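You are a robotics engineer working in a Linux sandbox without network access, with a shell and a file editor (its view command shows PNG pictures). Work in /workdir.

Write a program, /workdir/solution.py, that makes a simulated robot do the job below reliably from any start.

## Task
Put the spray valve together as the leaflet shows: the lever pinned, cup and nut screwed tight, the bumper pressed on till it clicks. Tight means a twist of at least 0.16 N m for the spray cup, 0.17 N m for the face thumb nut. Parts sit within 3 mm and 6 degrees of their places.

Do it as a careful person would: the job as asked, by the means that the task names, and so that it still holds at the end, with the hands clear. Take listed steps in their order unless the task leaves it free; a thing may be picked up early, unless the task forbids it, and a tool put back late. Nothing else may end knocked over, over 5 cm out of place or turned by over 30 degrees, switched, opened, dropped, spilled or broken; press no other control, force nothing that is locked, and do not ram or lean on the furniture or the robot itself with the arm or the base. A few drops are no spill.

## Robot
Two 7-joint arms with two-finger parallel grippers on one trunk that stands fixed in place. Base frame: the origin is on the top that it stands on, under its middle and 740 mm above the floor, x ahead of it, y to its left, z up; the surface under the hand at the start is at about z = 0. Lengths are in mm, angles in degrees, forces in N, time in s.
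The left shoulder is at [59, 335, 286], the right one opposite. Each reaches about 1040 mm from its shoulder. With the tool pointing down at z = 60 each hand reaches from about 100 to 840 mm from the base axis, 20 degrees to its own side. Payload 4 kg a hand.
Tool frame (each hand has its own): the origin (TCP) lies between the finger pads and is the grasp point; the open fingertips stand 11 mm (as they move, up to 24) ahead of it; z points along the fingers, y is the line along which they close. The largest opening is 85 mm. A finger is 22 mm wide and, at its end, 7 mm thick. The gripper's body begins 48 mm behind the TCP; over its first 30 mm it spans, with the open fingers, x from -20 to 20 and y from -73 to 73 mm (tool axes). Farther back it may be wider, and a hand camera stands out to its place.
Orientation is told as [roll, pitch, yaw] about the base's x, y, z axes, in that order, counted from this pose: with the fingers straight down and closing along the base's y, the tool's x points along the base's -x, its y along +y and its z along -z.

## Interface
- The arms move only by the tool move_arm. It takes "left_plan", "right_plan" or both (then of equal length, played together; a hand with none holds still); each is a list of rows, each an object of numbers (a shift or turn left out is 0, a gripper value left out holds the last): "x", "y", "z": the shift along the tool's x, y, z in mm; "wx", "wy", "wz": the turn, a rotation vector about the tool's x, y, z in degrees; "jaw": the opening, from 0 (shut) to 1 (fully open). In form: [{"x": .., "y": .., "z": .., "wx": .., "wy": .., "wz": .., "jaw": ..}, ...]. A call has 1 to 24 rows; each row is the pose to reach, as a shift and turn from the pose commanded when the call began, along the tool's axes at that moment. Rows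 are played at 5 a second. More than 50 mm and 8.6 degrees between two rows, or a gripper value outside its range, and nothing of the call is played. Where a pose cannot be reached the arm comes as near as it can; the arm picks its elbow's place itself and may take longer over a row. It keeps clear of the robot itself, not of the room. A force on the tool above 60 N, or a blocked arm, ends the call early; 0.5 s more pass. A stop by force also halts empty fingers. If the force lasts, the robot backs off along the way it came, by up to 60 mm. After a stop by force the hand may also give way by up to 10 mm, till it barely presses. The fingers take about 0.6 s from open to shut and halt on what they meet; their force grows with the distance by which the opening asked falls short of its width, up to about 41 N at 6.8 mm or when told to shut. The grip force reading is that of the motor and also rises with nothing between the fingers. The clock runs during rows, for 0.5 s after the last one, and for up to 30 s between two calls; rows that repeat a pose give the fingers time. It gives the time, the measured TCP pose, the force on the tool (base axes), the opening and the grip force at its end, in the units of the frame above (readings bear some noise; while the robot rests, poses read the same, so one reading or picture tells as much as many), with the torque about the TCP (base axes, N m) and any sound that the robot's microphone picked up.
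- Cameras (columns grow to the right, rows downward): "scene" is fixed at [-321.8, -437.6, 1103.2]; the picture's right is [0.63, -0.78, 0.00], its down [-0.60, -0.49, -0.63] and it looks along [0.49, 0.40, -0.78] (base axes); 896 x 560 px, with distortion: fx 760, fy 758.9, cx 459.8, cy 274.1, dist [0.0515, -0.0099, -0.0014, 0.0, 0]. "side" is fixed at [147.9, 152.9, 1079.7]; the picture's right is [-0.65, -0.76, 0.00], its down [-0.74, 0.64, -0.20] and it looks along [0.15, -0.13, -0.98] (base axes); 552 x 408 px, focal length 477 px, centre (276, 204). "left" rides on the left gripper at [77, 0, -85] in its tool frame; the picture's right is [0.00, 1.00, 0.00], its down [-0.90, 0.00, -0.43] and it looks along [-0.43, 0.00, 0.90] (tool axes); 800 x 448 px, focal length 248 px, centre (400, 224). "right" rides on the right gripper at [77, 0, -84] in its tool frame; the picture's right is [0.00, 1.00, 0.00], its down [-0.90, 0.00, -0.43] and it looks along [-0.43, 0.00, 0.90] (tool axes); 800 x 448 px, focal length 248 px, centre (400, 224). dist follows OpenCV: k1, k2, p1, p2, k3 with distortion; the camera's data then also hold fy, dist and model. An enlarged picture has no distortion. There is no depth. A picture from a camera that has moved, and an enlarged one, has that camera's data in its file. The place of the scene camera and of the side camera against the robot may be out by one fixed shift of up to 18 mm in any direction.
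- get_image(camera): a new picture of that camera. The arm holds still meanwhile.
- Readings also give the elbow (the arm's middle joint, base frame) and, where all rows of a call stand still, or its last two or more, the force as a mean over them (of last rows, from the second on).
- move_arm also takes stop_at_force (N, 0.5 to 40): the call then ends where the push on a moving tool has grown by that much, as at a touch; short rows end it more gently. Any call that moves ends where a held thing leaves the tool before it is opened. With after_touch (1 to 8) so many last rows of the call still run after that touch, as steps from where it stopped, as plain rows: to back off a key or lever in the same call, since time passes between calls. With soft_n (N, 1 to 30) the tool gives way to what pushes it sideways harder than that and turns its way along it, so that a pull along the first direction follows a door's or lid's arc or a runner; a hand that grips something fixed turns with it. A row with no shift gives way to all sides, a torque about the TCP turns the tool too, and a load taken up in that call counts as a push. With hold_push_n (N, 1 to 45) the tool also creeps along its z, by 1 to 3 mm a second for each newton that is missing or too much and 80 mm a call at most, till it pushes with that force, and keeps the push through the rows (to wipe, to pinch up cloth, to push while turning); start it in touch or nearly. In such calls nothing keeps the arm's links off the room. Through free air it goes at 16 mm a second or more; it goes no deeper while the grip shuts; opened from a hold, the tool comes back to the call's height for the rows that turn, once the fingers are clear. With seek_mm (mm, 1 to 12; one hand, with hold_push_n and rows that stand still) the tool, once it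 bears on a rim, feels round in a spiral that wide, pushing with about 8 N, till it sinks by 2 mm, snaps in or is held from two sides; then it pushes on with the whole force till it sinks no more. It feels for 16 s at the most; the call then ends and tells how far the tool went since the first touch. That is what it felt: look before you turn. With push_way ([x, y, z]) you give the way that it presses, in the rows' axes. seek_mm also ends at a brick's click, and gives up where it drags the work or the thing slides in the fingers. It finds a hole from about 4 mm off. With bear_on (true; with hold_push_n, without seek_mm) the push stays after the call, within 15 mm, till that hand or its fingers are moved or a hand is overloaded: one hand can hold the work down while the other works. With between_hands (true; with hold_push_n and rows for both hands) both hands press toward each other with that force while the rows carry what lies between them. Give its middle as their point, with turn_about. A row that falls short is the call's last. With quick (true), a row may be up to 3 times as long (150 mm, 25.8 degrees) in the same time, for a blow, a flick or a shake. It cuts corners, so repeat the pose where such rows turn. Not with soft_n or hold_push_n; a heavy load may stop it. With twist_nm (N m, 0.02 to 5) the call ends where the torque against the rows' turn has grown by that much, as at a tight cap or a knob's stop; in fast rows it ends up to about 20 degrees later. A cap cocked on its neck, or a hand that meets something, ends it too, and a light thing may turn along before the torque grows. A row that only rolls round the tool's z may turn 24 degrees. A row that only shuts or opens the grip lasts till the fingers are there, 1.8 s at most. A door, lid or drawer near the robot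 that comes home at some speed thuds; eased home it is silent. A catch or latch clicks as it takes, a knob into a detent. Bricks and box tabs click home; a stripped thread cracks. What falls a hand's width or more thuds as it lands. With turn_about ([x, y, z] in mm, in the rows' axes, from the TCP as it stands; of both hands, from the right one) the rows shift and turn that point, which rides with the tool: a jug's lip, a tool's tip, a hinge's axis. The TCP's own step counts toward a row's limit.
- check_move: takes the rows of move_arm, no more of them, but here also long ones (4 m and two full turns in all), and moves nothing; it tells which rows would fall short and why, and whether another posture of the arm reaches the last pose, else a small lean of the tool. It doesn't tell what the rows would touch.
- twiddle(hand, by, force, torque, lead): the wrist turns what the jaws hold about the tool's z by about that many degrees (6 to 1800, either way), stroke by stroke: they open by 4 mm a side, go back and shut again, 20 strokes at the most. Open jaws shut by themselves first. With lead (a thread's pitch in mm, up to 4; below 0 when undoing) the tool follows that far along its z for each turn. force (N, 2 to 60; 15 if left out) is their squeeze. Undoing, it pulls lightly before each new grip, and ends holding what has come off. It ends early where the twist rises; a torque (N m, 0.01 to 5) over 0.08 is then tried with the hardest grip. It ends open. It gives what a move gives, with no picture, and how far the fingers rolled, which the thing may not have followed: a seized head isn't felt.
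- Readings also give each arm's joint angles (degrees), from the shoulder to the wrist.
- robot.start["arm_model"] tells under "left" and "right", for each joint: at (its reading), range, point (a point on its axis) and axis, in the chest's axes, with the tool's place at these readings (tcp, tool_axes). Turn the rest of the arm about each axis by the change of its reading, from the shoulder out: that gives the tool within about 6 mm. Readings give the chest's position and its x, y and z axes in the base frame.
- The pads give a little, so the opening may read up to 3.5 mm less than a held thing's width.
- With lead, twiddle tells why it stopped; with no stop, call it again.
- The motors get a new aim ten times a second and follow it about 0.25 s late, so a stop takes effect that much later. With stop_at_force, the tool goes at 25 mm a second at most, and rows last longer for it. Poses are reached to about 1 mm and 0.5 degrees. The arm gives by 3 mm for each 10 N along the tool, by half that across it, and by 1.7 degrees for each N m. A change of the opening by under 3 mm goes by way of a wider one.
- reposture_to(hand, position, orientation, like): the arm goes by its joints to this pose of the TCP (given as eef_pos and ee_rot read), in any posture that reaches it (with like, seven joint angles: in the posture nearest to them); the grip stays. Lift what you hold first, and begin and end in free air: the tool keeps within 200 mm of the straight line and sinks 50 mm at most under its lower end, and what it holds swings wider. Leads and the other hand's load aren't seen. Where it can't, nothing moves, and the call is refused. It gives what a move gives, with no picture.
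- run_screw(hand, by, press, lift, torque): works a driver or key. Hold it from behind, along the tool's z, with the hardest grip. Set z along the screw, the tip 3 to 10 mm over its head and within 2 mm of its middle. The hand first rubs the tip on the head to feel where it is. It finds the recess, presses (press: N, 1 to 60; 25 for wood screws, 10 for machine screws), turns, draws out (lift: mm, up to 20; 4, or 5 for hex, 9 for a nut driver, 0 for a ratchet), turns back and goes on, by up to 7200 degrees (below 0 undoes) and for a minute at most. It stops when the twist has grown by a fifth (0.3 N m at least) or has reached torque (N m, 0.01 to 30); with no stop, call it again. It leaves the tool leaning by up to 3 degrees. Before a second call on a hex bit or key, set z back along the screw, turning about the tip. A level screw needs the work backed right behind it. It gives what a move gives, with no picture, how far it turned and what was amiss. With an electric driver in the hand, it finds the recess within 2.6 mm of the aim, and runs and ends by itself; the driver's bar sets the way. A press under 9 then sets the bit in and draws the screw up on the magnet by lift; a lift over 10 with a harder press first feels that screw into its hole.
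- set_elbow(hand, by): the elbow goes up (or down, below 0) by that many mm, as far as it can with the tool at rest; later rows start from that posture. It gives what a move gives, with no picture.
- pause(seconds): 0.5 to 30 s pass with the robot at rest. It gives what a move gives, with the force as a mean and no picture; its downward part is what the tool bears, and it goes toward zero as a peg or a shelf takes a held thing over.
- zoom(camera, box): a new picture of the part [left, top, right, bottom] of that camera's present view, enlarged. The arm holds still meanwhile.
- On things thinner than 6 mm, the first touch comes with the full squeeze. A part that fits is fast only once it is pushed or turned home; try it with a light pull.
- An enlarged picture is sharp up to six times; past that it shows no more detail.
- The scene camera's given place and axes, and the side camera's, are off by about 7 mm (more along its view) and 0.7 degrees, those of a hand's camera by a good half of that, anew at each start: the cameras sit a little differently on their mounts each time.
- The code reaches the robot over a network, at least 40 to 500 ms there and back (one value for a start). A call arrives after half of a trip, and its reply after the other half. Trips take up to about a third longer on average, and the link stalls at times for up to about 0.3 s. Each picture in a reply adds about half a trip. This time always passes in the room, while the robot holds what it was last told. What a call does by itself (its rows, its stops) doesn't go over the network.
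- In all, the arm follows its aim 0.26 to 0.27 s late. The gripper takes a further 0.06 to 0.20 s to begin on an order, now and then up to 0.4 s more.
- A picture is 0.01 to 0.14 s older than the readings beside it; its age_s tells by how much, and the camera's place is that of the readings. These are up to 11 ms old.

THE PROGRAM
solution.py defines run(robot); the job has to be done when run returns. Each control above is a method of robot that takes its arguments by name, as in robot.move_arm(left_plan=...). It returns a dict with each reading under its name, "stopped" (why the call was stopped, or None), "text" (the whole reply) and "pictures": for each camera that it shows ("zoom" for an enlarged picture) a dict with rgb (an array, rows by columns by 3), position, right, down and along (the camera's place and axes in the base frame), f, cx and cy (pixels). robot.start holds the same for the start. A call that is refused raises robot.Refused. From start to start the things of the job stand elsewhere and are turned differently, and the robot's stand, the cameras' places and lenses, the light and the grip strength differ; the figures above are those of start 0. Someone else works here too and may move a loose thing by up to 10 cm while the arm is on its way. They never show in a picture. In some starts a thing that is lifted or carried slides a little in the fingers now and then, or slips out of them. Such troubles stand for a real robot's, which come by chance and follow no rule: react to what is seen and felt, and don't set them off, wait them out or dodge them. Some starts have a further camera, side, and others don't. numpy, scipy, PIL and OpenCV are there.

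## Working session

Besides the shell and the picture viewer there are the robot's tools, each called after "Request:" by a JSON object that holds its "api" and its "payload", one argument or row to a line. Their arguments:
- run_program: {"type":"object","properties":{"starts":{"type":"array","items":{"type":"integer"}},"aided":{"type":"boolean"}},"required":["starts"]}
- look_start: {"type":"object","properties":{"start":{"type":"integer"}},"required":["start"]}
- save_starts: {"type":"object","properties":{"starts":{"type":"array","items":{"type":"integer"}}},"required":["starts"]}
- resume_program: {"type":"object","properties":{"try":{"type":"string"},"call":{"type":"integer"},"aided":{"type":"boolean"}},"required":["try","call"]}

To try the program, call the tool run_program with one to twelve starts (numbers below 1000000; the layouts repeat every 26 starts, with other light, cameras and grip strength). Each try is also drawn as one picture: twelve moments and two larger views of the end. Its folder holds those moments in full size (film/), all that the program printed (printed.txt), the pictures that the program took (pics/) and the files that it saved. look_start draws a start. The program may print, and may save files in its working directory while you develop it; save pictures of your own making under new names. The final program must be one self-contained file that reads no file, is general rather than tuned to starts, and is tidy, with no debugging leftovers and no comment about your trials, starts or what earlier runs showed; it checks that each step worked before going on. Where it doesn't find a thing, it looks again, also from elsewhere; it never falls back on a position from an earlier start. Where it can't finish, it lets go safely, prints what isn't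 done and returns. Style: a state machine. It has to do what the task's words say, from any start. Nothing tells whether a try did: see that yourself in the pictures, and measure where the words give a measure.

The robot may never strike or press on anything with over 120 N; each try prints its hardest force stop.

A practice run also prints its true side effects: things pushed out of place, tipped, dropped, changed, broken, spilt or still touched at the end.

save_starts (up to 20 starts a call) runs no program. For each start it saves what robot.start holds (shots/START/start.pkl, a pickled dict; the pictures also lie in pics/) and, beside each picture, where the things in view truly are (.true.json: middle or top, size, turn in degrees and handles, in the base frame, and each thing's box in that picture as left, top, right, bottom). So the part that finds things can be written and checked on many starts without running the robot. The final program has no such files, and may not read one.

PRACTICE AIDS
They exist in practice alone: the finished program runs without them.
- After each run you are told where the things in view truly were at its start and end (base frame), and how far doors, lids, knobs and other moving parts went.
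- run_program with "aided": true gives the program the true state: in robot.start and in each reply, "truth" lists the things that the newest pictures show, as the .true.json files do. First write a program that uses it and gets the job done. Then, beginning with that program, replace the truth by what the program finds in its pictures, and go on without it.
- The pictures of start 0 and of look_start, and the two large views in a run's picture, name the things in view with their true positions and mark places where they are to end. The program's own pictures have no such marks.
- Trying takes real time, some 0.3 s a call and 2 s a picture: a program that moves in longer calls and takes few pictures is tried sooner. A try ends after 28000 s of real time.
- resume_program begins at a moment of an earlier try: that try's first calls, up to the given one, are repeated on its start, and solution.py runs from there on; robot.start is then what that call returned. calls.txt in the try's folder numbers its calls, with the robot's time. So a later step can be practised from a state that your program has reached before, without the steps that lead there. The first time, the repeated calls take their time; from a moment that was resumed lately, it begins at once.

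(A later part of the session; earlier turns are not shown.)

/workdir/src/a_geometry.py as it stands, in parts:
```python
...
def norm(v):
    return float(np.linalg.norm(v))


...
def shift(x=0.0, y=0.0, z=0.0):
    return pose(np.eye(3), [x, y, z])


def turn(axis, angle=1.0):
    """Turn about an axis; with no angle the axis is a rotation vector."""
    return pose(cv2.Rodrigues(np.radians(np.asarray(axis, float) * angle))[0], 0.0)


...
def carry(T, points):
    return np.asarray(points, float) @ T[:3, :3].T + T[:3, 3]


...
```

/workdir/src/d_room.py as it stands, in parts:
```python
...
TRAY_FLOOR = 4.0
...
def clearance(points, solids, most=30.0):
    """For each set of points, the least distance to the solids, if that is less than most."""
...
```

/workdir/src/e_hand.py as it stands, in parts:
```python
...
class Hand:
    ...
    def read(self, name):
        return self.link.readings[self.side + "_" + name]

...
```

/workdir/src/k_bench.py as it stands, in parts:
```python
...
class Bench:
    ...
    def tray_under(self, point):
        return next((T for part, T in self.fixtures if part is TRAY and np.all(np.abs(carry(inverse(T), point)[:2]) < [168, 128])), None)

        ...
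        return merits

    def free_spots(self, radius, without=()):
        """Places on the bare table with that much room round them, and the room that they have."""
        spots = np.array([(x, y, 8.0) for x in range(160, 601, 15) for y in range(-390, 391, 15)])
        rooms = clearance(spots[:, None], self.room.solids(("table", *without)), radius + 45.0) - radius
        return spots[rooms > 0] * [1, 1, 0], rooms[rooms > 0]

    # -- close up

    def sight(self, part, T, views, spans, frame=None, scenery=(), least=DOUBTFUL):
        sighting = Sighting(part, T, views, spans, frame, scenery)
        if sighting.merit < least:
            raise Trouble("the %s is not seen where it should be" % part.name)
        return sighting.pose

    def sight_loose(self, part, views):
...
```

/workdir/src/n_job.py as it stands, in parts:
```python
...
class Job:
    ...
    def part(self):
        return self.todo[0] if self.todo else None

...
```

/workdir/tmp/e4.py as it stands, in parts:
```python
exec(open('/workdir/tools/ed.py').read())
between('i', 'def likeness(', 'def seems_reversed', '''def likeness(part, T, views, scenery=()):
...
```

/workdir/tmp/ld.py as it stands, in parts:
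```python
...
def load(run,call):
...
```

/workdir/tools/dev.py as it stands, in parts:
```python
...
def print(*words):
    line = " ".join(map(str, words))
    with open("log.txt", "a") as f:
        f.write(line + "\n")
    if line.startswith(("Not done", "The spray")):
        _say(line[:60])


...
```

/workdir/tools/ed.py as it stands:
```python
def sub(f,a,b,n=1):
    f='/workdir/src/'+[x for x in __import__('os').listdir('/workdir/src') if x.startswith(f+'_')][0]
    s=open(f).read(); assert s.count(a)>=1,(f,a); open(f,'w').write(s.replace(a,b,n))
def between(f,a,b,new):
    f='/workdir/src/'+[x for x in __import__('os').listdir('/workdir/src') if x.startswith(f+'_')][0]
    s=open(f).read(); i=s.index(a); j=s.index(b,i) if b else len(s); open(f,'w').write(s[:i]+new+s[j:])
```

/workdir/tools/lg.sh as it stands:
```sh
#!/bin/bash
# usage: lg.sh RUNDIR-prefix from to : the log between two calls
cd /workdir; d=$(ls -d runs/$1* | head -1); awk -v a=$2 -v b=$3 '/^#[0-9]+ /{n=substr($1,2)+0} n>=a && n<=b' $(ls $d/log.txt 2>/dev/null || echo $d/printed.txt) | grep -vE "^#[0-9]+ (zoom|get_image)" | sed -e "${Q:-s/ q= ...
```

View /workdir/runs/048_start1/film.png

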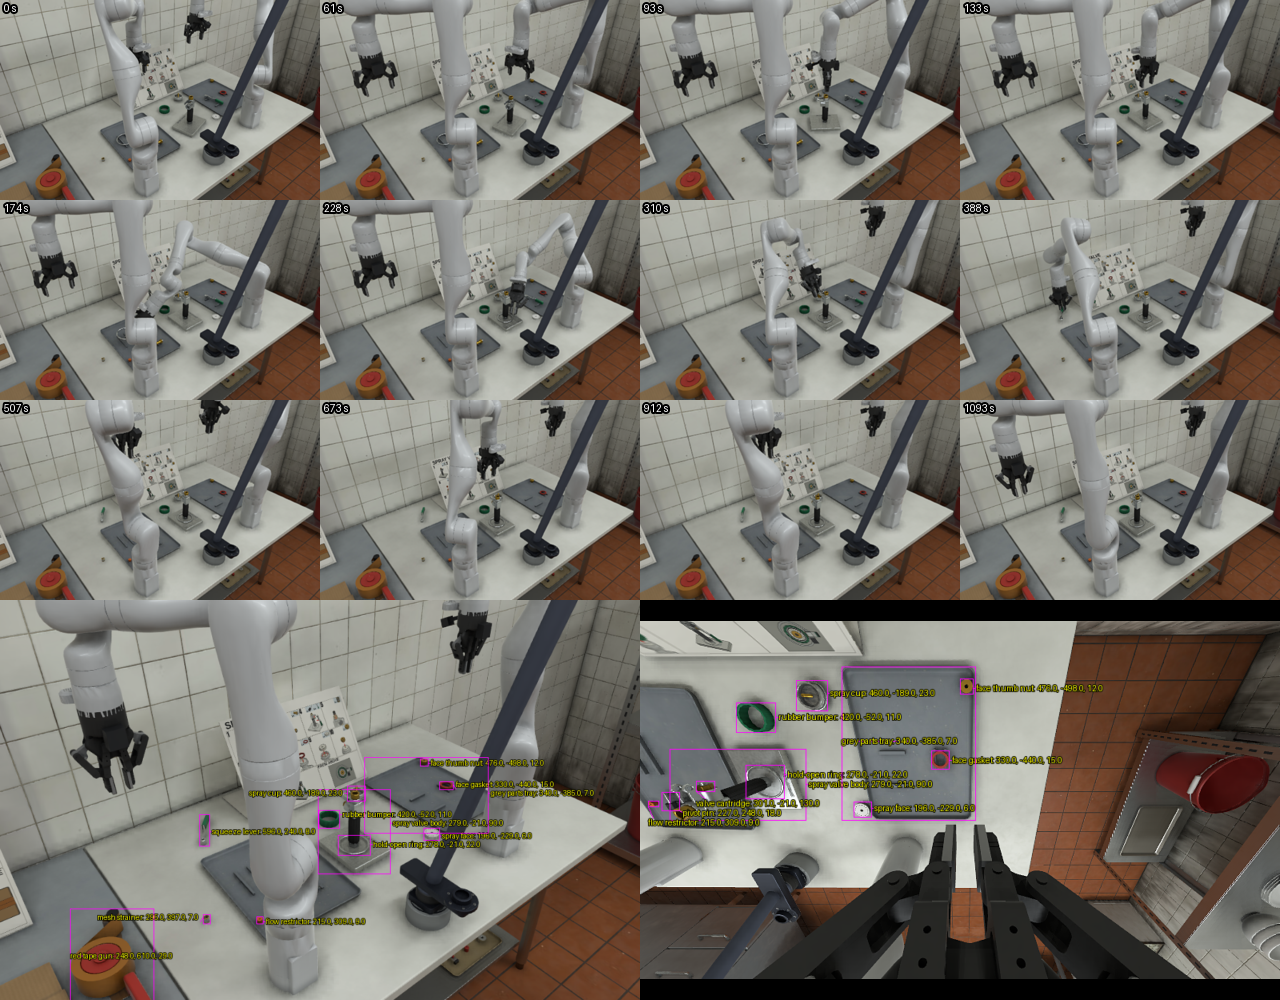

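```bash
cd /workdir; W=170 tools/lg.sh 048_start4 242 312
```

```text
  SEE lever [242] sp=[2,2,2,0,0,8] sup=0.70 merit=0.63 moved=[-0.8,-1.6,-1.0]/[0,0,-1.7] err=[0.5,-1.2,0.7] tilt=2
STATE drop_in mesh strainer call=242 t=568 real=674 leve[46,0,104]/2 pin[39,-6,158]/90
  PLAN mesh strainer right cost=73 cam=-70 open=29 tcp=[168.1,430.6,36.3]
#243 rp r  p=[376.9,-41.2,146.0] r=[30,64,-57] F=[0.3,0.6,-0.4] w=24.2 t=582
#244 rp r  p=[184.4,216.8,320.2] r=[0,0,122] F=[0.9,0.1,0.2] w=24.2 t=588
#245 rp r  p=[232.3,431.7,107.1] r=[0,-15,110] F=[-0.4,0,0.2] w=24.2 t=590
#246 mv r1  p=[232.7,431.4,108.5] r=[0,-15,110] F=[0,0,0.6] w=28.8 t=592
#248 rp r  p=[167.6,432.0,74.2] r=[0,-15,110] F=[0.5,0,-0.2] w=28.8 t=593
  SEE strainer [247, 249] sp=[6,6,4,0,0,0] sup=0.70 merit=0.56 moved=[0.7,-1.9,0.2]/[0,0,0] err=[0.8,-1.5,-0.1] tilt=0
  SEE strainer [247, 249] sp=[2,2,0,0,0,0] sup=0.70 merit=0.56 moved=[-0.1,0.1,0]/[0,0,0] err=[0.7,-1.4,-0.3] tilt=0
  PLAN mesh strainer right cost=53 cam=-70 open=29 tcp=[168.7,428.8,36.3]
#250 rp r  p=[168.7,429.8,74.0] r=[0,-15,110] F=[0.2,-0.1,0.2] w=28.8 t=598
#251 mv r6 sf4.0 p=[167.9,429.6,44.4] r=[0,-15,110] F=[-0.7,0,0.4] w=28.8 t=600
#252 mv r6 sf4.0 p=[168.0,429.9,36.8] r=[0,-15,110] F=[-0.7,0.9,-0.8] w=28.8 t=602
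  SEE strainer [253] sp=[2,2,0,0,0,0] sup=0.75 merit=0.64 moved=[-0.2,0.1,0]/[0,0,0] err=[0.5,-1.3,-0.3] tilt=0
#254 mv r1  p=[168.0,430.0,37.0] r=[0,-15,110] F=[-1.0,-0.3,0.7] w=13.3 t=604
#255 mv r2 sf8.0 p=[168.3,430.0,72.8] r=[0,-15,110] F=[0.5,0.3,-0.7] w=13.3 t=606
#256 rp r  p=[123.3,-5.1,420.7] r=[0,0,171] F=[0.8,-0.7,-0.2] w=13.3 t=611
#257 rp r  p=[162.1,196.6,147.3] r=[0,-15,180] F=[0.3,0,-0.9] w=13.3 t=614
#258 rp r  p=[163.0,195.5,77.3] r=[0,-15,180] F=[-0.2,0.6,0] w=13.3 t=615
#259 mv r5 sf6.0 p=[162.6,196.1,40.7] r=[0,-15,180] F=[0.4,0.6,0.4] w=12.1 t=617
#260 mv r8 sf2.5 p=[163.1,196.4,39.9] r=[0,-15,180] F=[1.2,0.7,4.7] w=0.2 t=618 STOP: row 3 force
In drop_in: the mesh strainer has left the fingers
STATE recover mesh strainer call=260 t=618 real=737 leve[46,0,104]/2 pin[39,-6,158]/90
#261 mv l2  p=[360.6,489.9,375.9] r=[0,0,-180] F=[0.3,0,-0.7] w=13.9 t=620
#262 mv r2 sf8.0 p=[162.3,195.9,69.3] r=[0,-15,180] F=[0,-0.1,0.5] w=3.2 t=621
#263 rp r  p=[162.1,195.8,139.5] r=[0,-15,180] F=[0.6,0.9,0.3] w=3.2 t=624
#264 rp r  p=[122.8,-5.2,420.3] r=[0,0,174] F=[-0.1,-0.7,0.5] w=3.2 t=626
#265 rp r  p=[359.7,-488.8,375.6] r=[0,0,180] F=[0.1,0.7,0.3] w=3.2 t=633
STATE survey mesh strainer call=265 t=633 real=749 leve[46,0,104]/2 pin[39,-6,158]/90
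#266 rp l  p=[300.3,229.6,470.4] r=[0,0,0] F=[-0.3,0.3,-0.1] w=13.9 t=641
#272 rp r  p=[299.9,-228.4,470.0] r=[0,0,0] F=[-0.8,0,-0.3] w=3.2 t=650
STATE drop_in mesh strainer call=277 t=650 real=803 leve[46,0,104]/2 pin[39,-6,158]/90
  PLAN mesh strainer right cost=15 cam=170 open=29 tcp=[161.7,196.0,31.8]
#278 rp l  p=[359.9,489.6,376.1] r=[0,0,180] F=[-0.4,-1.0,-0.6] w=13.9 t=687
#279 rp r  p=[225.0,186.1,175.1] r=[0,0,-10] F=[0.3,-0.5,-0.6] w=3.2 t=691
#280 rp r  p=[225.5,185.8,104.9] r=[0,0,-10] F=[-0.1,0,0.5] w=3.2 t=692
#281 mv r1  p=[225.6,185.8,104.9] r=[0,0,-10] F=[0.1,-0.4,0.4] w=29.4 t=693
#283 rp r  p=[162.1,196.5,69.1] r=[0,0,-10] F=[-0.2,-0.7,0.9] w=29.4 t=695
  SEE strainer [282, 284] sp=[6,6,4,0,0,0] sup=0.74 merit=0.56 moved=[-0.7,-0.6,0.3]/[0,0,0] err=[0.1,-0.7,0] tilt=0
  SEE strainer [282, 284] sp=[6,6,4,10,10,0] sup=0.75 merit=0.56 moved=[0,0,0]/[-0.3,-0.1,0] err=[0.1,-0.7,-0.1] tilt=0
  SEE strainer [282, 284] sp=[6,6,4,10,10,0] sup=0.73 merit=0.66 moved=[-0.1,-0.8,-0.1]/[-1.8,-4.2,0] err=[0.6,-0.8,-0.4] tilt=0
  SEE strainer [282, 284] sp=[2,2,0,0,0,0] sup=0.73 merit=0.54 moved=[0.1,0,0]/[0,0,0] err=[0.2,-0.7,-0.3] tilt=0
  PLAN mesh strainer right cost=4 cam=170 open=29 tcp=[161.2,195.3,31.8]
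#285 mv r6 sf4.0 p=[161.6,195.7,39.7] r=[0,0,-10] F=[-0.1,0.2,-0.8] w=29.4 t=704
#286 mv r1  p=[161.4,196.0,40.0] r=[0,0,-10] F=[0.3,0.3,0.3] w=29.4 t=705
#287 mv r6 sf4.0 p=[160.3,196.7,32.3] r=[0,0,-10] F=[0.6,0.1,-0.4] w=29.4 t=707
  SEE strainer [288] sp=[2,2,0,0,0,0] sup=0.80 merit=0.72 moved=[-0.3,-0.3,0]/[0,0,0] err=[-0.1,-1.0,-0.3] tilt=0
#289 mv r1  p=[160.3,196.7,32.4] r=[0,0,-10] F=[0.5,-0.1,0.2] w=12.6 t=709
#290 mv r2 sf8.0 p=[160.9,196.4,69.8] r=[0,0,-10] F=[0.4,0.1,0.4] w=12.6 t=711
#291 rp r  p=[327.8,155.8,301.2] r=[0,0,35] F=[-0.7,-0.9,-0.7] w=12.6 t=714
#292 rp r  p=[328.0,155.8,257.1] r=[0,0,35] F=[1.0,-0.3,-0.9] w=12.6 t=716
#293 rp l  p=[430.1,291.0,277.7] r=[22,0,140] F=[1.1,-0.9,0.2] w=13.9 t=719
  SEE body [294, 295] sp=[4,4,2,0,0,3] sup=0.54 merit=0.40 moved=[-2.4,-1.2,-1.8]/[0,0,0] err=[-2.2,-1.0,-1.8] tilt=0 dyaw=0.1
  SEE strainer [296, 297] sp=[1,1,1,1,2,1] sup=0.57 merit=0.36 moved=[-0.1,-0.1,0]/[0,0.2,0] err=[-0.2,-1.9,0] tilt=1
  SEE strainer [296, 297] sp=[5,1,5,2,6,2] sup=0.57 merit=0.36 moved=[-0.1,-0.1,0]/[0.1,0.2,0] err=[-0.2,-1.9,0] tilt=1
#298 rp l  p=[360.5,490.7,376.0] r=[0,0,-180] F=[-0.2,-0.3,0] w=13.9 t=732
In drop_in: the mesh strainer lies in the fingers at another angle
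STATE drop_in mesh strainer call=298 t=732 real=879 leve[46,0,104]/2 pin[39,-6,158]/90
In drop_in: there is no place to set the mesh strainer down
STATE recover mesh strainer call=298 t=732 real=879 leve[46,0,104]/2 pin[39,-6,158]/90
#299 rp r  p=[360.1,-489.0,376.3] r=[0,0,180] F=[0.2,0.9,0.3] w=12.6 t=738
STATE survey mesh strainer call=299 t=738 real=884 leve[46,0,104]/2 pin[39,-6,158]/90
#300 rp l  p=[300.7,230.6,469.4] r=[0,0,0] F=[0.2,-0.5,-0.4] w=13.9 t=745
#306 rp r  p=[299.5,-229.0,470.5] r=[0,0,0] F=[0.9,0.9,-0.7] w=12.6 t=753
STATE drop_in mesh strainer call=311 t=753 real=938 leve[46,0,104]/2 pin[39,-6,158]/90
In drop_in: there is no place to set the mesh strainer down
STATE recover mesh strainer call=311 t=753 real=939 leve[46,0,104]/2 pin[39,-6,158]/90
#312 rp r  p=[359.6,-489.4,376.3] r=[0,0,-180] F=[-0.2,1.2,-0.5] w=12.6 t=791
```

```bash
cd /workdir; W=170 tools/lg.sh 048_start5 74 97;  W=170 tools/lg.sh 048_start5 280 404 | grep -v "^#.*rp r" | head -120
```

```text
  SEE body [72, 74] sp=[6,6,0,0,0,6] sup=0.57 merit=0.52 moved=[-1.0,-0.2,0]/[0,0,0.4] err=[0.1,0,0] tilt=0 dyaw=0.3
STATE thread_ring hold-open ring call=74 t=209 real=256 
  PLAN hold-open ring left cost=20 cam=-80 open=14 tcp=[339.5,362.9,31.1]
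#75 rp l  p=[328.3,427.4,101.4] r=[0,45,100] F=[-0.4,-0.5,-0.8] w=54.9 t=222
#76 mv l1  p=[328.5,427.2,101.3] r=[0,45,100] F=[-0.1,-0.4,-1.0] w=14.9 t=224
#78 rp l  p=[339.2,362.7,65.5] r=[0,45,100] F=[-0.4,0.1,1.3] w=14.9 t=226
  SEE ring [77, 79] sp=[6,6,4,0,0,0] sup=0.79 merit=0.79 moved=[-0.7,-1.2,0.2]/[0,0,0] err=[-0.2,0.1,-0.3] tilt=0
  SEE ring [77, 79] sp=[2,2,0,0,0,0] sup=0.78 merit=0.78 moved=[0,-0.1,0]/[0,0,0] err=[-0.1,0.1,-0.5] tilt=0
  PLAN hold-open ring left cost=15 cam=-80 open=14 tcp=[338.9,361.6,31.1]
#80 mv l6 sf4.0 p=[339.5,361.3,38.1] r=[0,45,100] F=[-0.4,-0.1,0.5] w=14.9 t=231
#81 mv l1  p=[338.5,361.4,38.4] r=[0,45,100] F=[0.7,-0.2,-0.2] w=14.9 t=232
#82 mv l6 sf4.0 p=[337.5,362.1,30.7] r=[0,45,100] F=[-0.2,0.5,-0.3] w=14.9 t=234
  SEE ring [83] sp=[2,2,0,0,0,0] sup=0.85 merit=0.85 moved=[-0.3,-0.1,0]/[0,0,0] err=[-0.4,0,-0.5] tilt=0
#84 mv l1  p=[337.5,362.1,30.9] r=[0,45,100] F=[0.4,0.4,-0.7] w=5.9 t=236
#85 mv l2 sf8.0 p=[339.1,361.2,66.6] r=[0,45,100] F=[0.2,-0.4,0.4] w=5.9 t=238
#86 rp l  p=[372.4,41.6,300.4] r=[0,45,16] F=[0.3,0,-0.8] w=5.9 t=242
#87 rp l  p=[373.0,41.5,230.8] r=[0,45,16] F=[0,0.1,-0.2] w=5.9 t=244
#88 rp r  p=[364.3,-166.4,259.2] r=[-22,0,-180] F=[-0.1,-0.2,-0.7] w=54.7 t=246
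  SEE body [89, 90] sp=[4,4,2,0,0,3] sup=0.58 merit=0.54 moved=[1.0,0,-0.4]/[0,0,-0.6] err=[1.2,0.1,-0.4] tilt=0 dyaw=-0.3
  SEE ring [91, 92] sp=[1,1,1,1,2,1] sup=0.40 merit=0.38 moved=[0.5,0.5,0.2]/[-0.5,-0.9,0.2] err=[-0.8,-0.1,-1.9] tilt=3
  SEE ring [91, 92] sp=[5,1,5,2,6,2] sup=0.50 merit=0.50 moved=[1.6,0.5,2.9]/[-0.7,1.2,0.2] err=[0.3,-0.2,0.7] tilt=3
#93 rp r  p=[358.0,-490.0,376.8] r=[0,0,-180] F=[-0.4,0.7,-1.2] w=54.7 t=255
#94 mv l1  p=[372.9,40.5,228.3] r=[1,44,15] F=[0.8,0.1,0.1] w=5.9 t=256
#95 mv l24 sf5.0 p=[334.0,41.6,87.7] r=[-14,50,40] F=[-0.8,0,-1.4] w=5.9 t=263
#96 mv l8 sf5.0 p=[334.5,32.3,42.3] r=[-4,54,51] F=[-0.2,-0.3,1.4] w=5.9 t=266 STOP: row 8 force
In thread_ring: the ring has caught on the body
STATE recover hold-open ring call=96 t=266 real=305 
#97 mv l1 sf8.0 p=[329.4,35.6,49.8] r=[-9,54,47] F=[0.2,0.8,0.5] w=5.9 t=267
  SEE body [278, 280] sp=[4,4,2,0,0,3] sup=0.69 merit=0.67 moved=[-0.2,-0.1,-0.2]/[0,0,0.2] err=[0.2,0.1,-0.2] tilt=0 dyaw=0
  SEE strainer [278, 280] sp=[1,1,4,0,0,0] sup=0.58 merit=0.40 moved=[-0.8,0.2,0.5]/[0,0,0] err=[-0.6,0.3,1.0] tilt=0
NOTE stra 0.8 1.3
STATE drop_in flow restrictor call=280 t=710 real=823 pin[39,-7,158]/90 stra[0,0,163]/0
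  PLAN flow restrictor left cost=49 cam=-160 open=29 tcp=[537.1,308.3,28.8]
#281 rp l  p=[598.4,331.0,101.4] r=[0,0,20] F=[-0.7,0.7,-0.6] w=21.6 t=721
#282 mv l1  p=[598.4,330.6,101.5] r=[0,0,20] F=[-0.3,-0.6,-1.0] w=29.0 t=722
#284 rp l  p=[537.8,308.4,66.5] r=[0,0,20] F=[-0.4,0.1,-0.8] w=29.0 t=724
  SEE restrictor [283, 285] sp=[6,6,4,0,0,0] sup=0.52 merit=0.40 moved=[0.2,-0.8,-1.5]/[0,0,0] err=[0.2,0.6,-1.7] tilt=0
  SEE restrictor [283, 285] sp=[2,2,0,0,0,0] sup=0.52 merit=0.38 moved=[-0.8,-0.2,0]/[0,0,0] err=[-0.5,0.3,-0.2] tilt=0
  PLAN flow restrictor left cost=53 cam=-80 open=29 tcp=[536.5,307.3,28.8]
#286 rp l  p=[525.8,371.6,101.1] r=[0,0,100] F=[0.7,-0.3,-0.8] w=29.0 t=736
#288 rp l  p=[536.4,307.7,65.7] r=[0,0,100] F=[0.1,-0.3,0.4] w=29.0 t=738
  SEE restrictor [287, 289] sp=[6,6,4,0,0,0] sup=0.68 merit=0.63 moved=[0.8,-0.4,0.2]/[0,0,0] err=[0.3,0,0] tilt=0
  SEE restrictor [287, 289] sp=[2,2,0,0,0,0] sup=0.68 merit=0.62 moved=[0,0,0]/[0,0,0] err=[0.3,0,-0.2] tilt=0
In drop_in: no grip suits the flow restrictor as it lies
STATE recover flow restrictor call=289 t=738 real=860 pin[39,-7,158]/90 stra[0,0,163]/0
#290 rp l  p=[359.9,490.0,375.8] r=[0,0,-180] F=[-0.6,0.4,0.6] w=29.0 t=749
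STATE survey flow restrictor call=290 t=749 real=865 pin[39,-7,158]/90 stra[0,0,163]/0
#291 rp l  p=[299.8,230.2,469.7] r=[0,0,0] F=[-0.5,-0.7,0.1] w=29.0 t=756
  FIND flow restrictor 0.26 [537,308,5] truth ([537.0, 307.0, 5.0], 0)
#304 rp l  p=[400.0,119.9,430.7] r=[0,0,180] F=[0.8,-0.5,0.1] w=29.0 t=807
#310 rp l  p=[359.5,490.0,375.6] r=[0,0,180] F=[0.5,0.2,0] w=29.0 t=813
STATE drop_in flow restrictor call=316 t=817 real=942 pin[39,-7,158]/90 stra[0,0,163]/0
  PLAN flow restrictor left cost=55 cam=-80 open=29 tcp=[536.7,307.8,28.8]
#318 rp l  p=[525.2,371.9,100.6] r=[0,0,100] F=[0.3,-0.2,0.9] w=29.0 t=832
#320 rp l  p=[536.2,308.1,66.4] r=[0,0,100] F=[0.1,0.1,0.8] w=29.0 t=834
  SEE restrictor [319, 321] sp=[6,6,4,0,0,0] sup=0.66 merit=0.61 moved=[0.6,-0.8,0.1]/[0,0,0] err=[0.2,0,-0.1] tilt=0
  SEE restrictor [319, 321] sp=[6,6,4,10,10,0] sup=0.70 merit=0.64 moved=[0,0.1,-0.1]/[2.6,0.7,0] err=[0.2,0.1,-0.2] tilt=0
  SEE restrictor [319, 321] sp=[6,6,4,10,10,0] sup=0.70 merit=0.65 moved=[0.6,-0.6,-0.1]/[2.2,0.6,0] err=[0.2,0.2,-0.3] tilt=0
  PLAN flow restrictor left cost=51 cam=-80 open=29 tcp=[537.2,307.0,28.9]
#322 rp l  p=[525.4,371.1,101.8] r=[0,0,100] F=[-0.6,-0.2,-0.2] w=29.0 t=845
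#324 rp l  p=[537.5,307.5,65.9] r=[0,0,100] F=[-0.3,1.0,-0.4] w=29.0 t=847
  SEE restrictor [323, 325] sp=[6,6,4,0,0,0] sup=0.67 merit=0.62 moved=[-0.1,0.1,-0.6]/[0,0,0] err=[0.2,0.1,-0.7] tilt=0
  SEE restrictor [323, 325] sp=[6,6,4,10,10,0] sup=0.70 merit=0.64 moved=[0,0.1,0]/[2.1,0.3,0] err=[0.2,0.1,-0.7] tilt=0
  SEE restrictor [323, 325] sp=[6,6,4,10,10,0] sup=0.70 merit=0.65 moved=[-0.1,0.1,-0.5]/[2.1,0.3,0] err=[0.2,0.1,-0.7] tilt=0
  SEE restrictor [323, 325] sp=[2,2,0,0,0,0] sup=0.64 merit=0.59 moved=[0,-0.1,0]/[0,0,0] err=[0.2,-0.1,-0.2] tilt=0
In drop_in: no grip suits the flow restrictor as it lies
STATE recover flow restrictor call=325 t=847 real=984 pin[39,-7,158]/90 stra[0,0,163]/0
#326 rp l  p=[360.0,491.0,376.3] r=[0,0,180] F=[-0.4,0,0.4] w=29.0 t=860
STATE survey flow restrictor call=326 t=860 real=990 pin[39,-7,158]/90 stra[0,0,163]/0
#327 rp l  p=[299.9,230.7,470.7] r=[0,0,0] F=[0.5,0.8,-0.7] w=29.0 t=867
  FIND flow restrictor 0.28 [537,308,5] truth ([537.0, 307.0, 5.0], 0)
#340 rp l  p=[399.8,119.6,430.4] r=[0,0,-180] F=[0.3,-1.2,-0.4] w=29.0 t=914
#346 rp l  p=[358.9,490.5,375.7] r=[0,0,-180] F=[-1.0,0.3,-0.3] w=29.0 t=920
STATE drop_in flow restrictor call=352 t=924 real=1068 pin[39,-7,158]/90 stra[0,0,163]/0
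  PLAN flow restrictor left cost=56 cam=20 open=29 tcp=[536.8,307.8,28.8]
#354 rp l  p=[474.4,285.5,100.4] r=[0,0,-160] F=[0.1,1.3,0.4] w=29.0 t=940
#356 rp l  p=[536.0,307.8,65.3] r=[0,0,-160] F=[0.6,-0.2,-0.1] w=29.0 t=942
  SEE restrictor [355, 357] sp=[6,6,4,0,0,0] sup=0.69 merit=0.58 moved=[1.1,-0.2,0.2]/[0,0,0] err=[0.9,0.6,0] tilt=0
  SEE restrictor [355, 357] sp=[6,6,4,10,10,0] sup=0.72 merit=0.62 moved=[-0.1,-0.1,0]/[-1.0,2.1,0] err=[0.8,0.5,0] tilt=0
  SEE restrictor [355, 357] sp=[6,6,4,10,10,0] sup=0.72 merit=0.62 moved=[1.0,-0.3,0.2]/[-1.1,2.1,0] err=[0.8,0.5,0] tilt=0
  SEE restrictor [355, 357] sp=[2,2,0,0,0,0] sup=0.68 merit=0.58 moved=[0,0,0]/[0,0,0] err=[0.9,0.6,-0.2] tilt=0
  PLAN flow restrictor left cost=117 cam=10 open=29 tcp=[544.5,308.8,29.3]
#358 rp l  p=[544.5,308.6,65.4] r=[0,7,-170] F=[-0.3,0,-0.1] w=29.0 t=954
#359 mv l6 sf4.0 p=[543.6,308.9,36.1] r=[0,7,-170] F=[0.1,0.3,0] w=29.0 t=956
#360 mv l5 sf4.0 p=[543.5,307.9,30.0] r=[0,7,-170] F=[0.2,-0.7,0.1] w=29.0 t=958
  SEE restrictor [361] sp=[2,2,0,0,0,0] sup=0.64 merit=0.51 moved=[0.1,-0.3,0]/[0,0,0] err=[1.0,0.3,-0.2] tilt=0
#362 mv l1  p=[543.7,308.0,30.4] r=[0,7,-170] F=[0.1,-0.5,-0.9] w=12.6 t=960
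#363 mv l2 sf8.0 p=[544.4,308.6,65.0] r=[0,7,-170] F=[0,0,-0.3] w=12.6 t=962
#364 rp l  p=[338.2,-11.0,299.9] r=[0,7,-150] F=[0.2,1.1,0.5] w=12.6 t=967
#365 rp l  p=[338.6,-11.3,254.3] r=[0,7,-150] F=[-0.1,0,-0.3] w=12.6 t=968
  SEE body [367, 368] sp=[4,4,2,0,0,3] sup=0.68 merit=0.63 moved=[0.3,-0.1,-0.3]/[0,0,-0.2] err=[0.6,0.1,-0.3] tilt=0 dyaw=-0.2
  SEE restrictor [369, 370] sp=[1,1,1,1,2,1] sup=0.59 merit=0.56 moved=[-0.5,-0.2,-0.5]/[0,2.0,0] err=[0.1,-0.1,-0.3] tilt=0
  SEE restrictor [369, 370] sp=[5,1,5,2,6,2] sup=0.59 merit=0.56 moved=[-0.6,-0.2,-0.5]/[0.2,2.5,0] err=[0,-0.1,-0.3] tilt=0
#372 mv l3  p=[364.3,4.1,245.3] r=[0,9,-150] F=[0.3,0,0.4] w=12.6 t=987
#373 mv l6 sf3.0 p=[364.1,3.6,213.5] r=[0,9,-150] F=[0,0.1,0.8] w=12.6 t=989
#374 mv l10 sf3.0 p=[364.3,3.4,205.6] r=[0,9,-150] F=[-0.8,-0.4,0.5] w=12.6 t=991 STOP: row 7 force
#375 mv l2  p=[364.3,3.4,205.6] r=[0,9,-150] F=[1.1,-1.0,0.5] w=21.7 t=993
#376 mv l3 sf8.0 p=[363.6,4.4,255.0] r=[0,9,-150] F=[0.3,0.1,-0.3] w=21.7 t=996
STATE check_seat flow restrictor call=376 t=996 real=1146 stra[0,0,163]/0 rest[1,0,175]/0
#377 rp l  p=[302.8,-32.3,279.2] r=[0,0,-150] F=[-0.9,-0.6,0] w=21.7 t=997
#379 rp l  p=[359.5,0.8,243.9] r=[0,0,-150] F=[-0.6,0.1,0.3] w=21.7 t=999
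  SEE body [378, 380] sp=[4,4,2,0,0,3] sup=0.67 merit=0.60 moved=[0,0.1,-0.2]/[0,0,0.2] err=[0.6,0.1,-0.2] tilt=0 dyaw=0
  SEE restrictor [378, 380] sp=[1,1,4,0,0,0] sup=0.69 merit=0.44 moved=[0.2,0.1,-1.7]/[0,0,0] err=[-0.2,0.2,-1.1] tilt=0
NOTE rest 0.2 -0.9
STATE start_thread spray cup call=380 t=999 real=1153 stra[0,0,163]/0 rest[1,0,175]/0
  PLAN spray cup left cost=29 cam=50 open=69 tcp=[170.1,-309.3,28.8]
#381 rp l  p=[230.2,-331.9,132.2] r=[0,-7,-130] F=[-0.3,-0.3,0.6] w=21.7 t=1007
#382 mv l1  p=[230.9,-331.9,131.8] r=[0,-7,-130] F=[-0.5,0.5,-0.7] w=69.4 t=1009
#384 rp l  p=[169.9,-309.9,98.3] r=[0,-7,-130] F=[0.8,-0.2,0.3] w=69.4 t=1011
  SEE cup [383, 385] sp=[6,6,4,0,0,0] sup=0.57 merit=0.56 moved=[-1.0,-0.7,0.2]/[0,0,0] err=[0.6,0.3,0] tilt=0
  SEE cup [383, 385] sp=[2,2,0,0,0,0] sup=0.56 merit=0.56 moved=[-0.1,0,0]/[0,0,0] err=[0.6,0.3,-0.1] tilt=0
  PLAN spray cup left cost=27 cam=50 open=69 tcp=[169.1,-310.1,28.8]
#386 mv l13 sf4.0 p=[169.4,-310.1,37.1] r=[0,-7,-130] F=[-0.3,0.3,-0.1] w=69.4 t=1024
#387 mv l1  p=[168.3,-310.5,37.9] r=[0,-7,-130] F=[0.2,-0.3,0.4] w=69.4 t=1025
#388 mv l6 sf4.0 p=[167.7,-310.9,28.8] r=[0,-7,-130] F=[-0.4,-1.1,-0.4] w=69.4 t=1027
  SEE cup [389] sp=[2,2,0,0,0,0] sup=0.01 merit=0.00 moved=[-0.1,0.1,0]/[0,0,0] err=[-4.5,95.3,-0.1] tilt=0
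In start_thread: the spray cup is not seen where it should be
STATE recover spray cup call=389 t=1027 real=1187 stra[0,0,163]/0 rest[1,0,175]/0
#390 mv l4 sf8.0 p=[168.4,-310.6,98.9] r=[0,-7,-130] F=[0.9,0.4,-0.2] w=69.4 t=1032
#391 rp l  p=[115.1,4.0,420.4] r=[0,0,-139] F=[0.7,0.2,0.5] w=69.4 t=1036
#392 rp l  p=[359.8,489.6,376.0] r=[0,0,180] F=[0.4,-0.3,0.3] w=69.4 t=1045
STATE survey spray cup call=392 t=1045 real=1196 stra[0,0,163]/0 rest[1,0,175]/0
#393 rp l  p=[299.9,229.8,470.1] r=[0,0,0] F=[-0.8,-0.1,-0.1] w=69.4 t=1052
STATE start_thread spray cup call=404 t=1061 real=1245 stra[0,0,163]/0 rest[1,0,175]/0
  PLAN spray cup left cost=75 cam=-140 open=69 tcp=[176.4,-403.0,28.9]
```

```bash
cd /workdir; cat src/d_room.py; grep -n "def seems_reversed" -A32 src/*.py | cut -d- -f3- ; cat src/b_kinematics.py | sed -n 20,78p
```

```text
# --------------------------------------------------------------- clearance

FULL_OPENING = 85.0
TRAY_FLOOR = 4.0


def tip_reach(opening):
    """How far the fingertips stand ahead of the TCP."""
    return 24.3 - 57.15 + np.sqrt(57.15 ** 2 - (opening / 2 - 5.6) ** 2)


def spaced(corners, spacing):
    corners = np.asarray(corners, float)
    return np.vstack([np.linspace(a, b, int(norm(b - a) / spacing) + 2) for a, b in zip(corners, corners[1:])])


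def box_skin(low, high, spacing=9.0):
    axes = [np.linspace(a, b, int((b - a) / spacing) + 2) for a, b in zip(low, high)]
    points = np.stack(np.meshgrid(*axes), -1).reshape(-1, 3)
    return points[np.any((points == low) | (points == high), 1)]


def tube_skin(radius, first, last, spacing=14.0):
    return np.array([radius * heading(a) + z * Z for z in np.arange(first, last, spacing) for a in range(0, 360, 18)])


HAND_BACK = np.vstack([
    box_skin([-30, -42, -100], [30, 42, -66]), tube_skin(40, -170, -95), tube_skin(47, -355, -170, 20.0),
    box_skin([-55, -15, -120], [-32, 15, -84]), box_skin([63, -17, -114], [97, 17, -82]),
    box_skin([32, -46, -166], [78, 46, -138], 14.0)])


@functools.lru_cache(maxsize=64)
def hand_skin(opening):
    """Points on the hand's surface, in the tool frame."""
    inner, tip = opening / 2, tip_reach(opening)
    spread = opening / FULL_OPENING
    finger = spaced([(inner, tip - 37), (inner, tip), (inner + 8.5, tip), (inner + 8.5, tip - 6),
                     (inner + 13, tip - 10), (inner + 14, tip - 30)], 3.0)
    links = spaced([(inner + 1, tip - 40), (inner + 18, tip - 37), (inner + 33, tip - 49),
                    (63 + 12 * spread, -60 - 22 * spread), (56 + 14 * spread, -72 - 22 * spread), (40, -92)], 5.0)
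    palm = spaced([(0, -48), (inner + 1, min(tip - 40, -48))], 6.0)
    half = [(x, y, z) for outline, xs in ((finger, np.linspace(-11, 11, 5)), (links, np.linspace(-16, 16, 5)),
                                          (palm, (-20, 0, 20))) for x in xs for y, z in outline]
    return np.vstack([half, np.array(half) * [1, -1, 1], HAND_BACK])


def solid(T, half, corner=0.0, coat=0.0):
    """A box round a pose as a row of numbers; it is widened by a round corner, and all over by a coat."""
    reach = np.abs(T[:3, :3]) @ np.add(half, [corner, corner, 0.0]) + coat
    return np.concatenate([T[:3, 3] - reach, T[:3, 3] + reach, inverse(T)[:3].ravel(), half, [corner, coat]])


def block(T, low, high):
    return solid(T @ shift(*np.add(low, high) / 2), np.subtract(high, low) / 2)


def post(T, radius, bottom, top):
    return solid(T @ shift(z=(bottom + top) / 2), [0.0, 0.0, (top - bottom) / 2], radius)


def ball(centre, radius):
    return solid(shift(*centre), np.zeros(3), coat=radius)


def clearance(points, solids, most=30.0):
    """For each set of points, the least distance to the solids, if that is less than most."""
    flat, rows = points.reshape(-1, 3), np.reshape(solids, (-1, 23))
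    least = np.full(len(flat), most)
    for row in rows[np.all((rows[:, :3] < flat.max(0) + most) & (rows[:, 3:6] > flat.min(0) - most), 1)]:
        near = np.flatnonzero(np.all((flat > row[:3] - most) & (flat < row[3:6] + most), 1))
        x, y, z = (np.abs(carry(row[6:18].reshape(3, 4), flat[near])) - row[18:21]).T
        aside = np.hypot(np.maximum(x, 0), np.maximum(y, 0)) + np.minimum(np.maximum(x, y), 0) - row[21]
        distance = np.hypot(np.maximum(aside, 0), np.maximum(z, 0)) + np.minimum(np.maximum(aside, z), 0) - row[22]
        least[near] = np.minimum(least[near], distance)
    return least.reshape(points.shape[:-1]).min(-1)


def tray_solids(T):
    rims = [block(T, [-170, y - 2, 0], [170, y + 2, 14]) for y in (-128, 128)]
    rims += [block(T, [x - 2, -130, 0], [x + 2, 130, 14]) for x in (-168, 168)]
    return rims + [block(T, [-170, -130, 0], [170, 130, TRAY_FLOOR])]


def leaflet_solids(T):
    """T: the middle of the front foot, x pointing into the leaflet."""
    return [block(T @ turn(Y, 30.0), [-3, -213, -10], [50, 213, 312]), block(T, [150, -213, 0], [200, 213, 268])]


class Room:
    """What stands about, by name."""

    def __init__(self):
        self.things = {"table": [block(np.eye(4), [-2000, -2000, -500], [2000, 2000, 0])],
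                       "trunk": [post(np.eye(4), 58, 0, 125), block(np.eye(4), [-110, -45, 115], [100, 45, 150]),
                                 post(np.eye(4), 32, 0, 1500), post(shift(60, 330), 60, 0, 340),
                                 post(shift(60, -330), 60, 0, 340)]}

    @contextlib.contextmanager
    def with_also(self, name, solids):
        """Keep some further space free for a while."""
        self.things[name] = solids
        try:
            yield
        finally:
            del self.things[name]

    def solids(self, without=()):
        return [solid for name, solids in self.things.items() if name not in without for solid in solids]
src/i_finding.py:74:def seems_reversed(part, T, views):
    """Whether the dark marks of a part's top are missing there, or are seen at its bottom."""
    votes = 0.0
    for view in views:
        facing = unit(view.eye - part.centre(T)) @ T[:3, 2]
        circles = [carry(T, [radius * heading(a) + (facing > 0) * part.high[2] * Z for a in range(0, 360, 4)]) for radius in MARKS[part]]
        dark, bright = (np.percentile(sample(view.rgb.max(2), view.project(circle)), 25) for circle in circles)
        votes += facing ** 3 * np.clip(0.8 - dark / max(bright, 1.0), -0.2, 0.2)
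    return votes < 0.0


class Chart:
    """A view redrawn as if its camera had looked straight down, ready to be searched; pixel: its size on the table."""
    BORDER = 100

    def __init__(self, view, pixel):
        self.eye, self.pixel = view.eye, pixel
        corners = view.on_level(np.array([(0, 0), (0, 1), (1, 0), (1, 1)]) * view.size, 0.0)[:, :2]
        self.low = np.maximum(corners.min(0), self.eye[:2] - self.eye[2] * 1.1)
        high = np.minimum(corners.max(0), self.eye[:2] + self.eye[2] * 1.1)
        x, y = np.meshgrid(*(np.arange(a, b, pixel, dtype=np.float32) for a, b in zip(self.low, high)))
        pixels = view.project(np.stack([x, y, 0 * x], -1)).astype(np.float32)
        self.inside = view.contains(pixels)
        soft = cv2.GaussianBlur(view.rgb, (0, 0), max(0.4 * pixel * view.focal[0] / self.eye[2], 0.3))
        rgb = cv2.remap(soft, pixels, None, cv2.INTER_LINEAR, borderMode=cv2.BORDER_REPLICATE)
        maps = (*Edges(rgb, 0.8).nearness(3.0), *paint_maps(rgb))
        self.maps = np.array([np.pad(np.uint8(255.0 * m * self.inside), self.BORDER) for m in maps])

    def template(self, part, T):
        """Points that stand for a part seen from above: on edges (with their normals), then on paints; their weights."""
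        above = View({"position": part.centre(T) * [1, 1, 0] + self.eye[2] * Z, "right": X, "down": -Y, "along": -Z,
                      "f": 100.0, "cx": 200.0, "cy": 200.0, "rgb": np.zeros((400, 400, 3))})
        points, directions, weights, _ = contour(part.shape, T, above, part.radius / 25.0)
        """The tool's pose, the elbow and the wrist."""
        q = np.asarray(joints, float) * self.signs
        A = shift(*self.shoulder) @ turn(Z, q[0]) @ turn(Y, q[1]) @ turn(Z, q[2]) @ shift(z=self.upper)
        B = A @ turn(Y, q[3]) @ shift(z=self.fore)
        T = B @ turn(Z, q[4]) @ turn(Y, q[5]) @ turn(Z, q[6] + 180.0) @ shift(z=self.hand)
        return T, A[:3, 3], B[:3, 3]

    def solve(self, T, swivels):
        """Joints for a tool pose, a row for each angle by which the elbow is swung outward; none out of reach."""
        reach = T[:3, 3] - self.hand * T[:3, 2] - self.shoulder
        length = norm(reach)
        if not abs(self.upper - self.fore) + 1.0 < length < self.upper + self.fore - 1.0:
            return np.zeros((0, 7))
        along, angles = reach / length, np.radians(-self.out * np.array(swivels, float))[:, None]
        top = unit(Z - along * along[2])
        side = np.cross(along, top)
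        up, hinge = np.cos(angles) * top + np.sin(angles) * side, np.sin(angles) * top - np.cos(angles) * side
        foot = (self.upper ** 2 - self.fore ** 2 + length ** 2) / (2 * length)
        height = np.sqrt(self.upper ** 2 - foot ** 2)
        upper = np.stack([height * along - foot * up, self.upper * hinge, foot * along + height * up], 2) / self.upper
        fore = np.stack([-height * along - (length - foot) * up, self.fore * hinge, (length - foot) * along - height * up], 1)
        wrist = fore @ T[:3, :3] * [-1.0, -1.0, 1.0] / self.fore
        bend = np.degrees(np.arctan2(height, foot) + np.arctan2(height, length - foot))
        joints = np.column_stack([*self.euler(upper), np.full(len(up), bend), *self.euler(wrist)]) * self.signs
        behind = upper[:, :2, 2] @ reach[:2] < 0
        return wrap(np.where(behind[:, None], joints * [1, -1, 1, 1, 1, 1, 1] + [180, 0, 180, 0, 0, 0, 0], joints))

    @staticmethod
    def euler(R):
        return np.degrees([np.arctan2(R[:, 1, 2], R[:, 0, 2]), np.arccos(np.clip(R[:, 2, 2], -1, 1)),
                           np.arctan2(R[:, 2, 1], -R[:, 2, 0])])

    def margin(self, joints):
        """Degrees to the nearest end of a joint's range, or to a straight wrist or elbow."""
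        straight = np.abs(joints[..., [3, 5]]) - [14.0, 10.0]
        return np.concatenate([joints - self.limits[:, 0], self.limits[:, 1] - joints, straight], -1).min(-1)

    def posture(self, T, start):
        """The handiest posture for a tool pose, elbow up and a little out, coming from start; None out of reach."""
        swivels = np.array([15, 0, 30, 45, -15, 60])
        choices = self.solve(T, swivels)
        if not len(choices):
            return None
        efforts = np.abs(choices - start).max(1) + 0.2 * np.linalg.norm(choices - start, axis=1)
        return choices[np.argmin(efforts + 7.0 * np.maximum(20.0 - self.margin(choices), 0.0) + 0.6 * np.abs(swivels - 15))]

    def sweep(self, A, start, B, goal):
        """The tool's poses and the joints from A to B while the joints go straight from start to goal."""
        count = int(max(np.abs(goal - start).max() / 9.0, np.abs(goal - start)[:4].max() / 2.5)) + 2
        shares = np.linspace(0, 1, count)
        joints = [start + s * (goal - start) for s in shares]
        poses = [self.forward(q)[0] for q in joints]
        first, last = A[:3, 3] - poses[0][:3, 3], B[:3, 3] - poses[-1][:3, 3]
        return [shift(*(1 - s) * first + s * last) @ P for s, P in zip(shares, poses)], joints

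    def balls(self, joints):
        """Points along the upper arm and the forearm."""
        _, elbow, wrist = self.forward(joints)
        return np.vstack([np.linspace(self.shoulder, elbow, 8)[2:], np.linspace(elbow, wrist, 7)])
```

```bash
cd /workdir; cat > tmp/e1.py <<'EOF'
exec(open('/workdir/tools/ed.py').read())
between('k','    def free_spots(','    # -- close up','''    def free_places(self, part, rest):
        """Poses in which a part can lie by itself, on the table or in a tray, at spots that are well spread."""
        solids = above_floor(self.room.solids((part.name,)))
        spots = np.array([(x, y, 8.0) for x in range(170, 561, 15) for y in range(-375, 376, 15)])
        rooms = clearance(spots[:, None], solids, part.radius + 45.0)
        merits = np.where(rooms > 25.0, rooms - 0.1 * np.linalg.norm(spots - [340.0, 0.0, 8.0], axis=1), -np.inf)
        for _ in range(9):
            if merits.max() > -np.inf:
                spot = spots[np.argmax(merits)]
                merits[np.linalg.norm(spots - spot, axis=1) < 70.0] = -np.inf
                level = 0.0 if self.tray_under(spot) is None else TRAY_FLOOR
                places = [shift(*spot[:2], level) @ turn(Z, yaw) @ rest for yaw in range(0, 360, 30)]
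                yield [T for T in places if clearance(carry(T, part.skin), solids) > 12.0]

''')
sub('d','''def tray_solids(T):''','''def above_floor(solids):
    """The solids without the table and the trays' floors."""
    return [row for row in solids if row[5] > TRAY_FLOOR + 0.1]


def tray_solids(T):''')
EOF
cat tools/ed.py; python - <<'EOF'
import json,glob
names={}
for n in range(13):
    for f in glob.glob('/workdir/shots/%d/pics/*.true.json'%n):
        t=json.load(open(f))
        rows=t if isinstance(t,list) else t.get('things',t)
        for r in rows:
            nm=r.get('name'); m=r.get('middle') or r.get('top')
            if not any(k in nm for k in ('valve','ring','lever','pin','strainer','restrictor','gasket','face','cup','nut','bumper')):
                names.setdefault(n,set()).add((nm,tuple(round(v) for v in m)))
for n in names: print(n,sorted(names[n]))
EOF
```

```text
def sub(f,a,b,n=1):
    f='/workdir/src/'+[x for x in __import__('os').listdir('/workdir/src') if x.startswith(f+'_')][0]
    s=open(f).read(); assert s.count(a)>=1,(f,a); open(f,'w').write(s.replace(a,b,n))
def between(f,a,b,new):
    f='/workdir/src/'+[x for x in __import__('os').listdir('/workdir/src') if x.startswith(f+'_')][0]
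    s=open(f).read(); i=s.index(a); j=s.index(b,i) if b else len(s); open(f,'w').write(s[:i]+new+s[j:])Traceback (most recent call last):
  File "<stdin>", line 10, in <module>
TypeError: 'NoneType' object is not iterable
```

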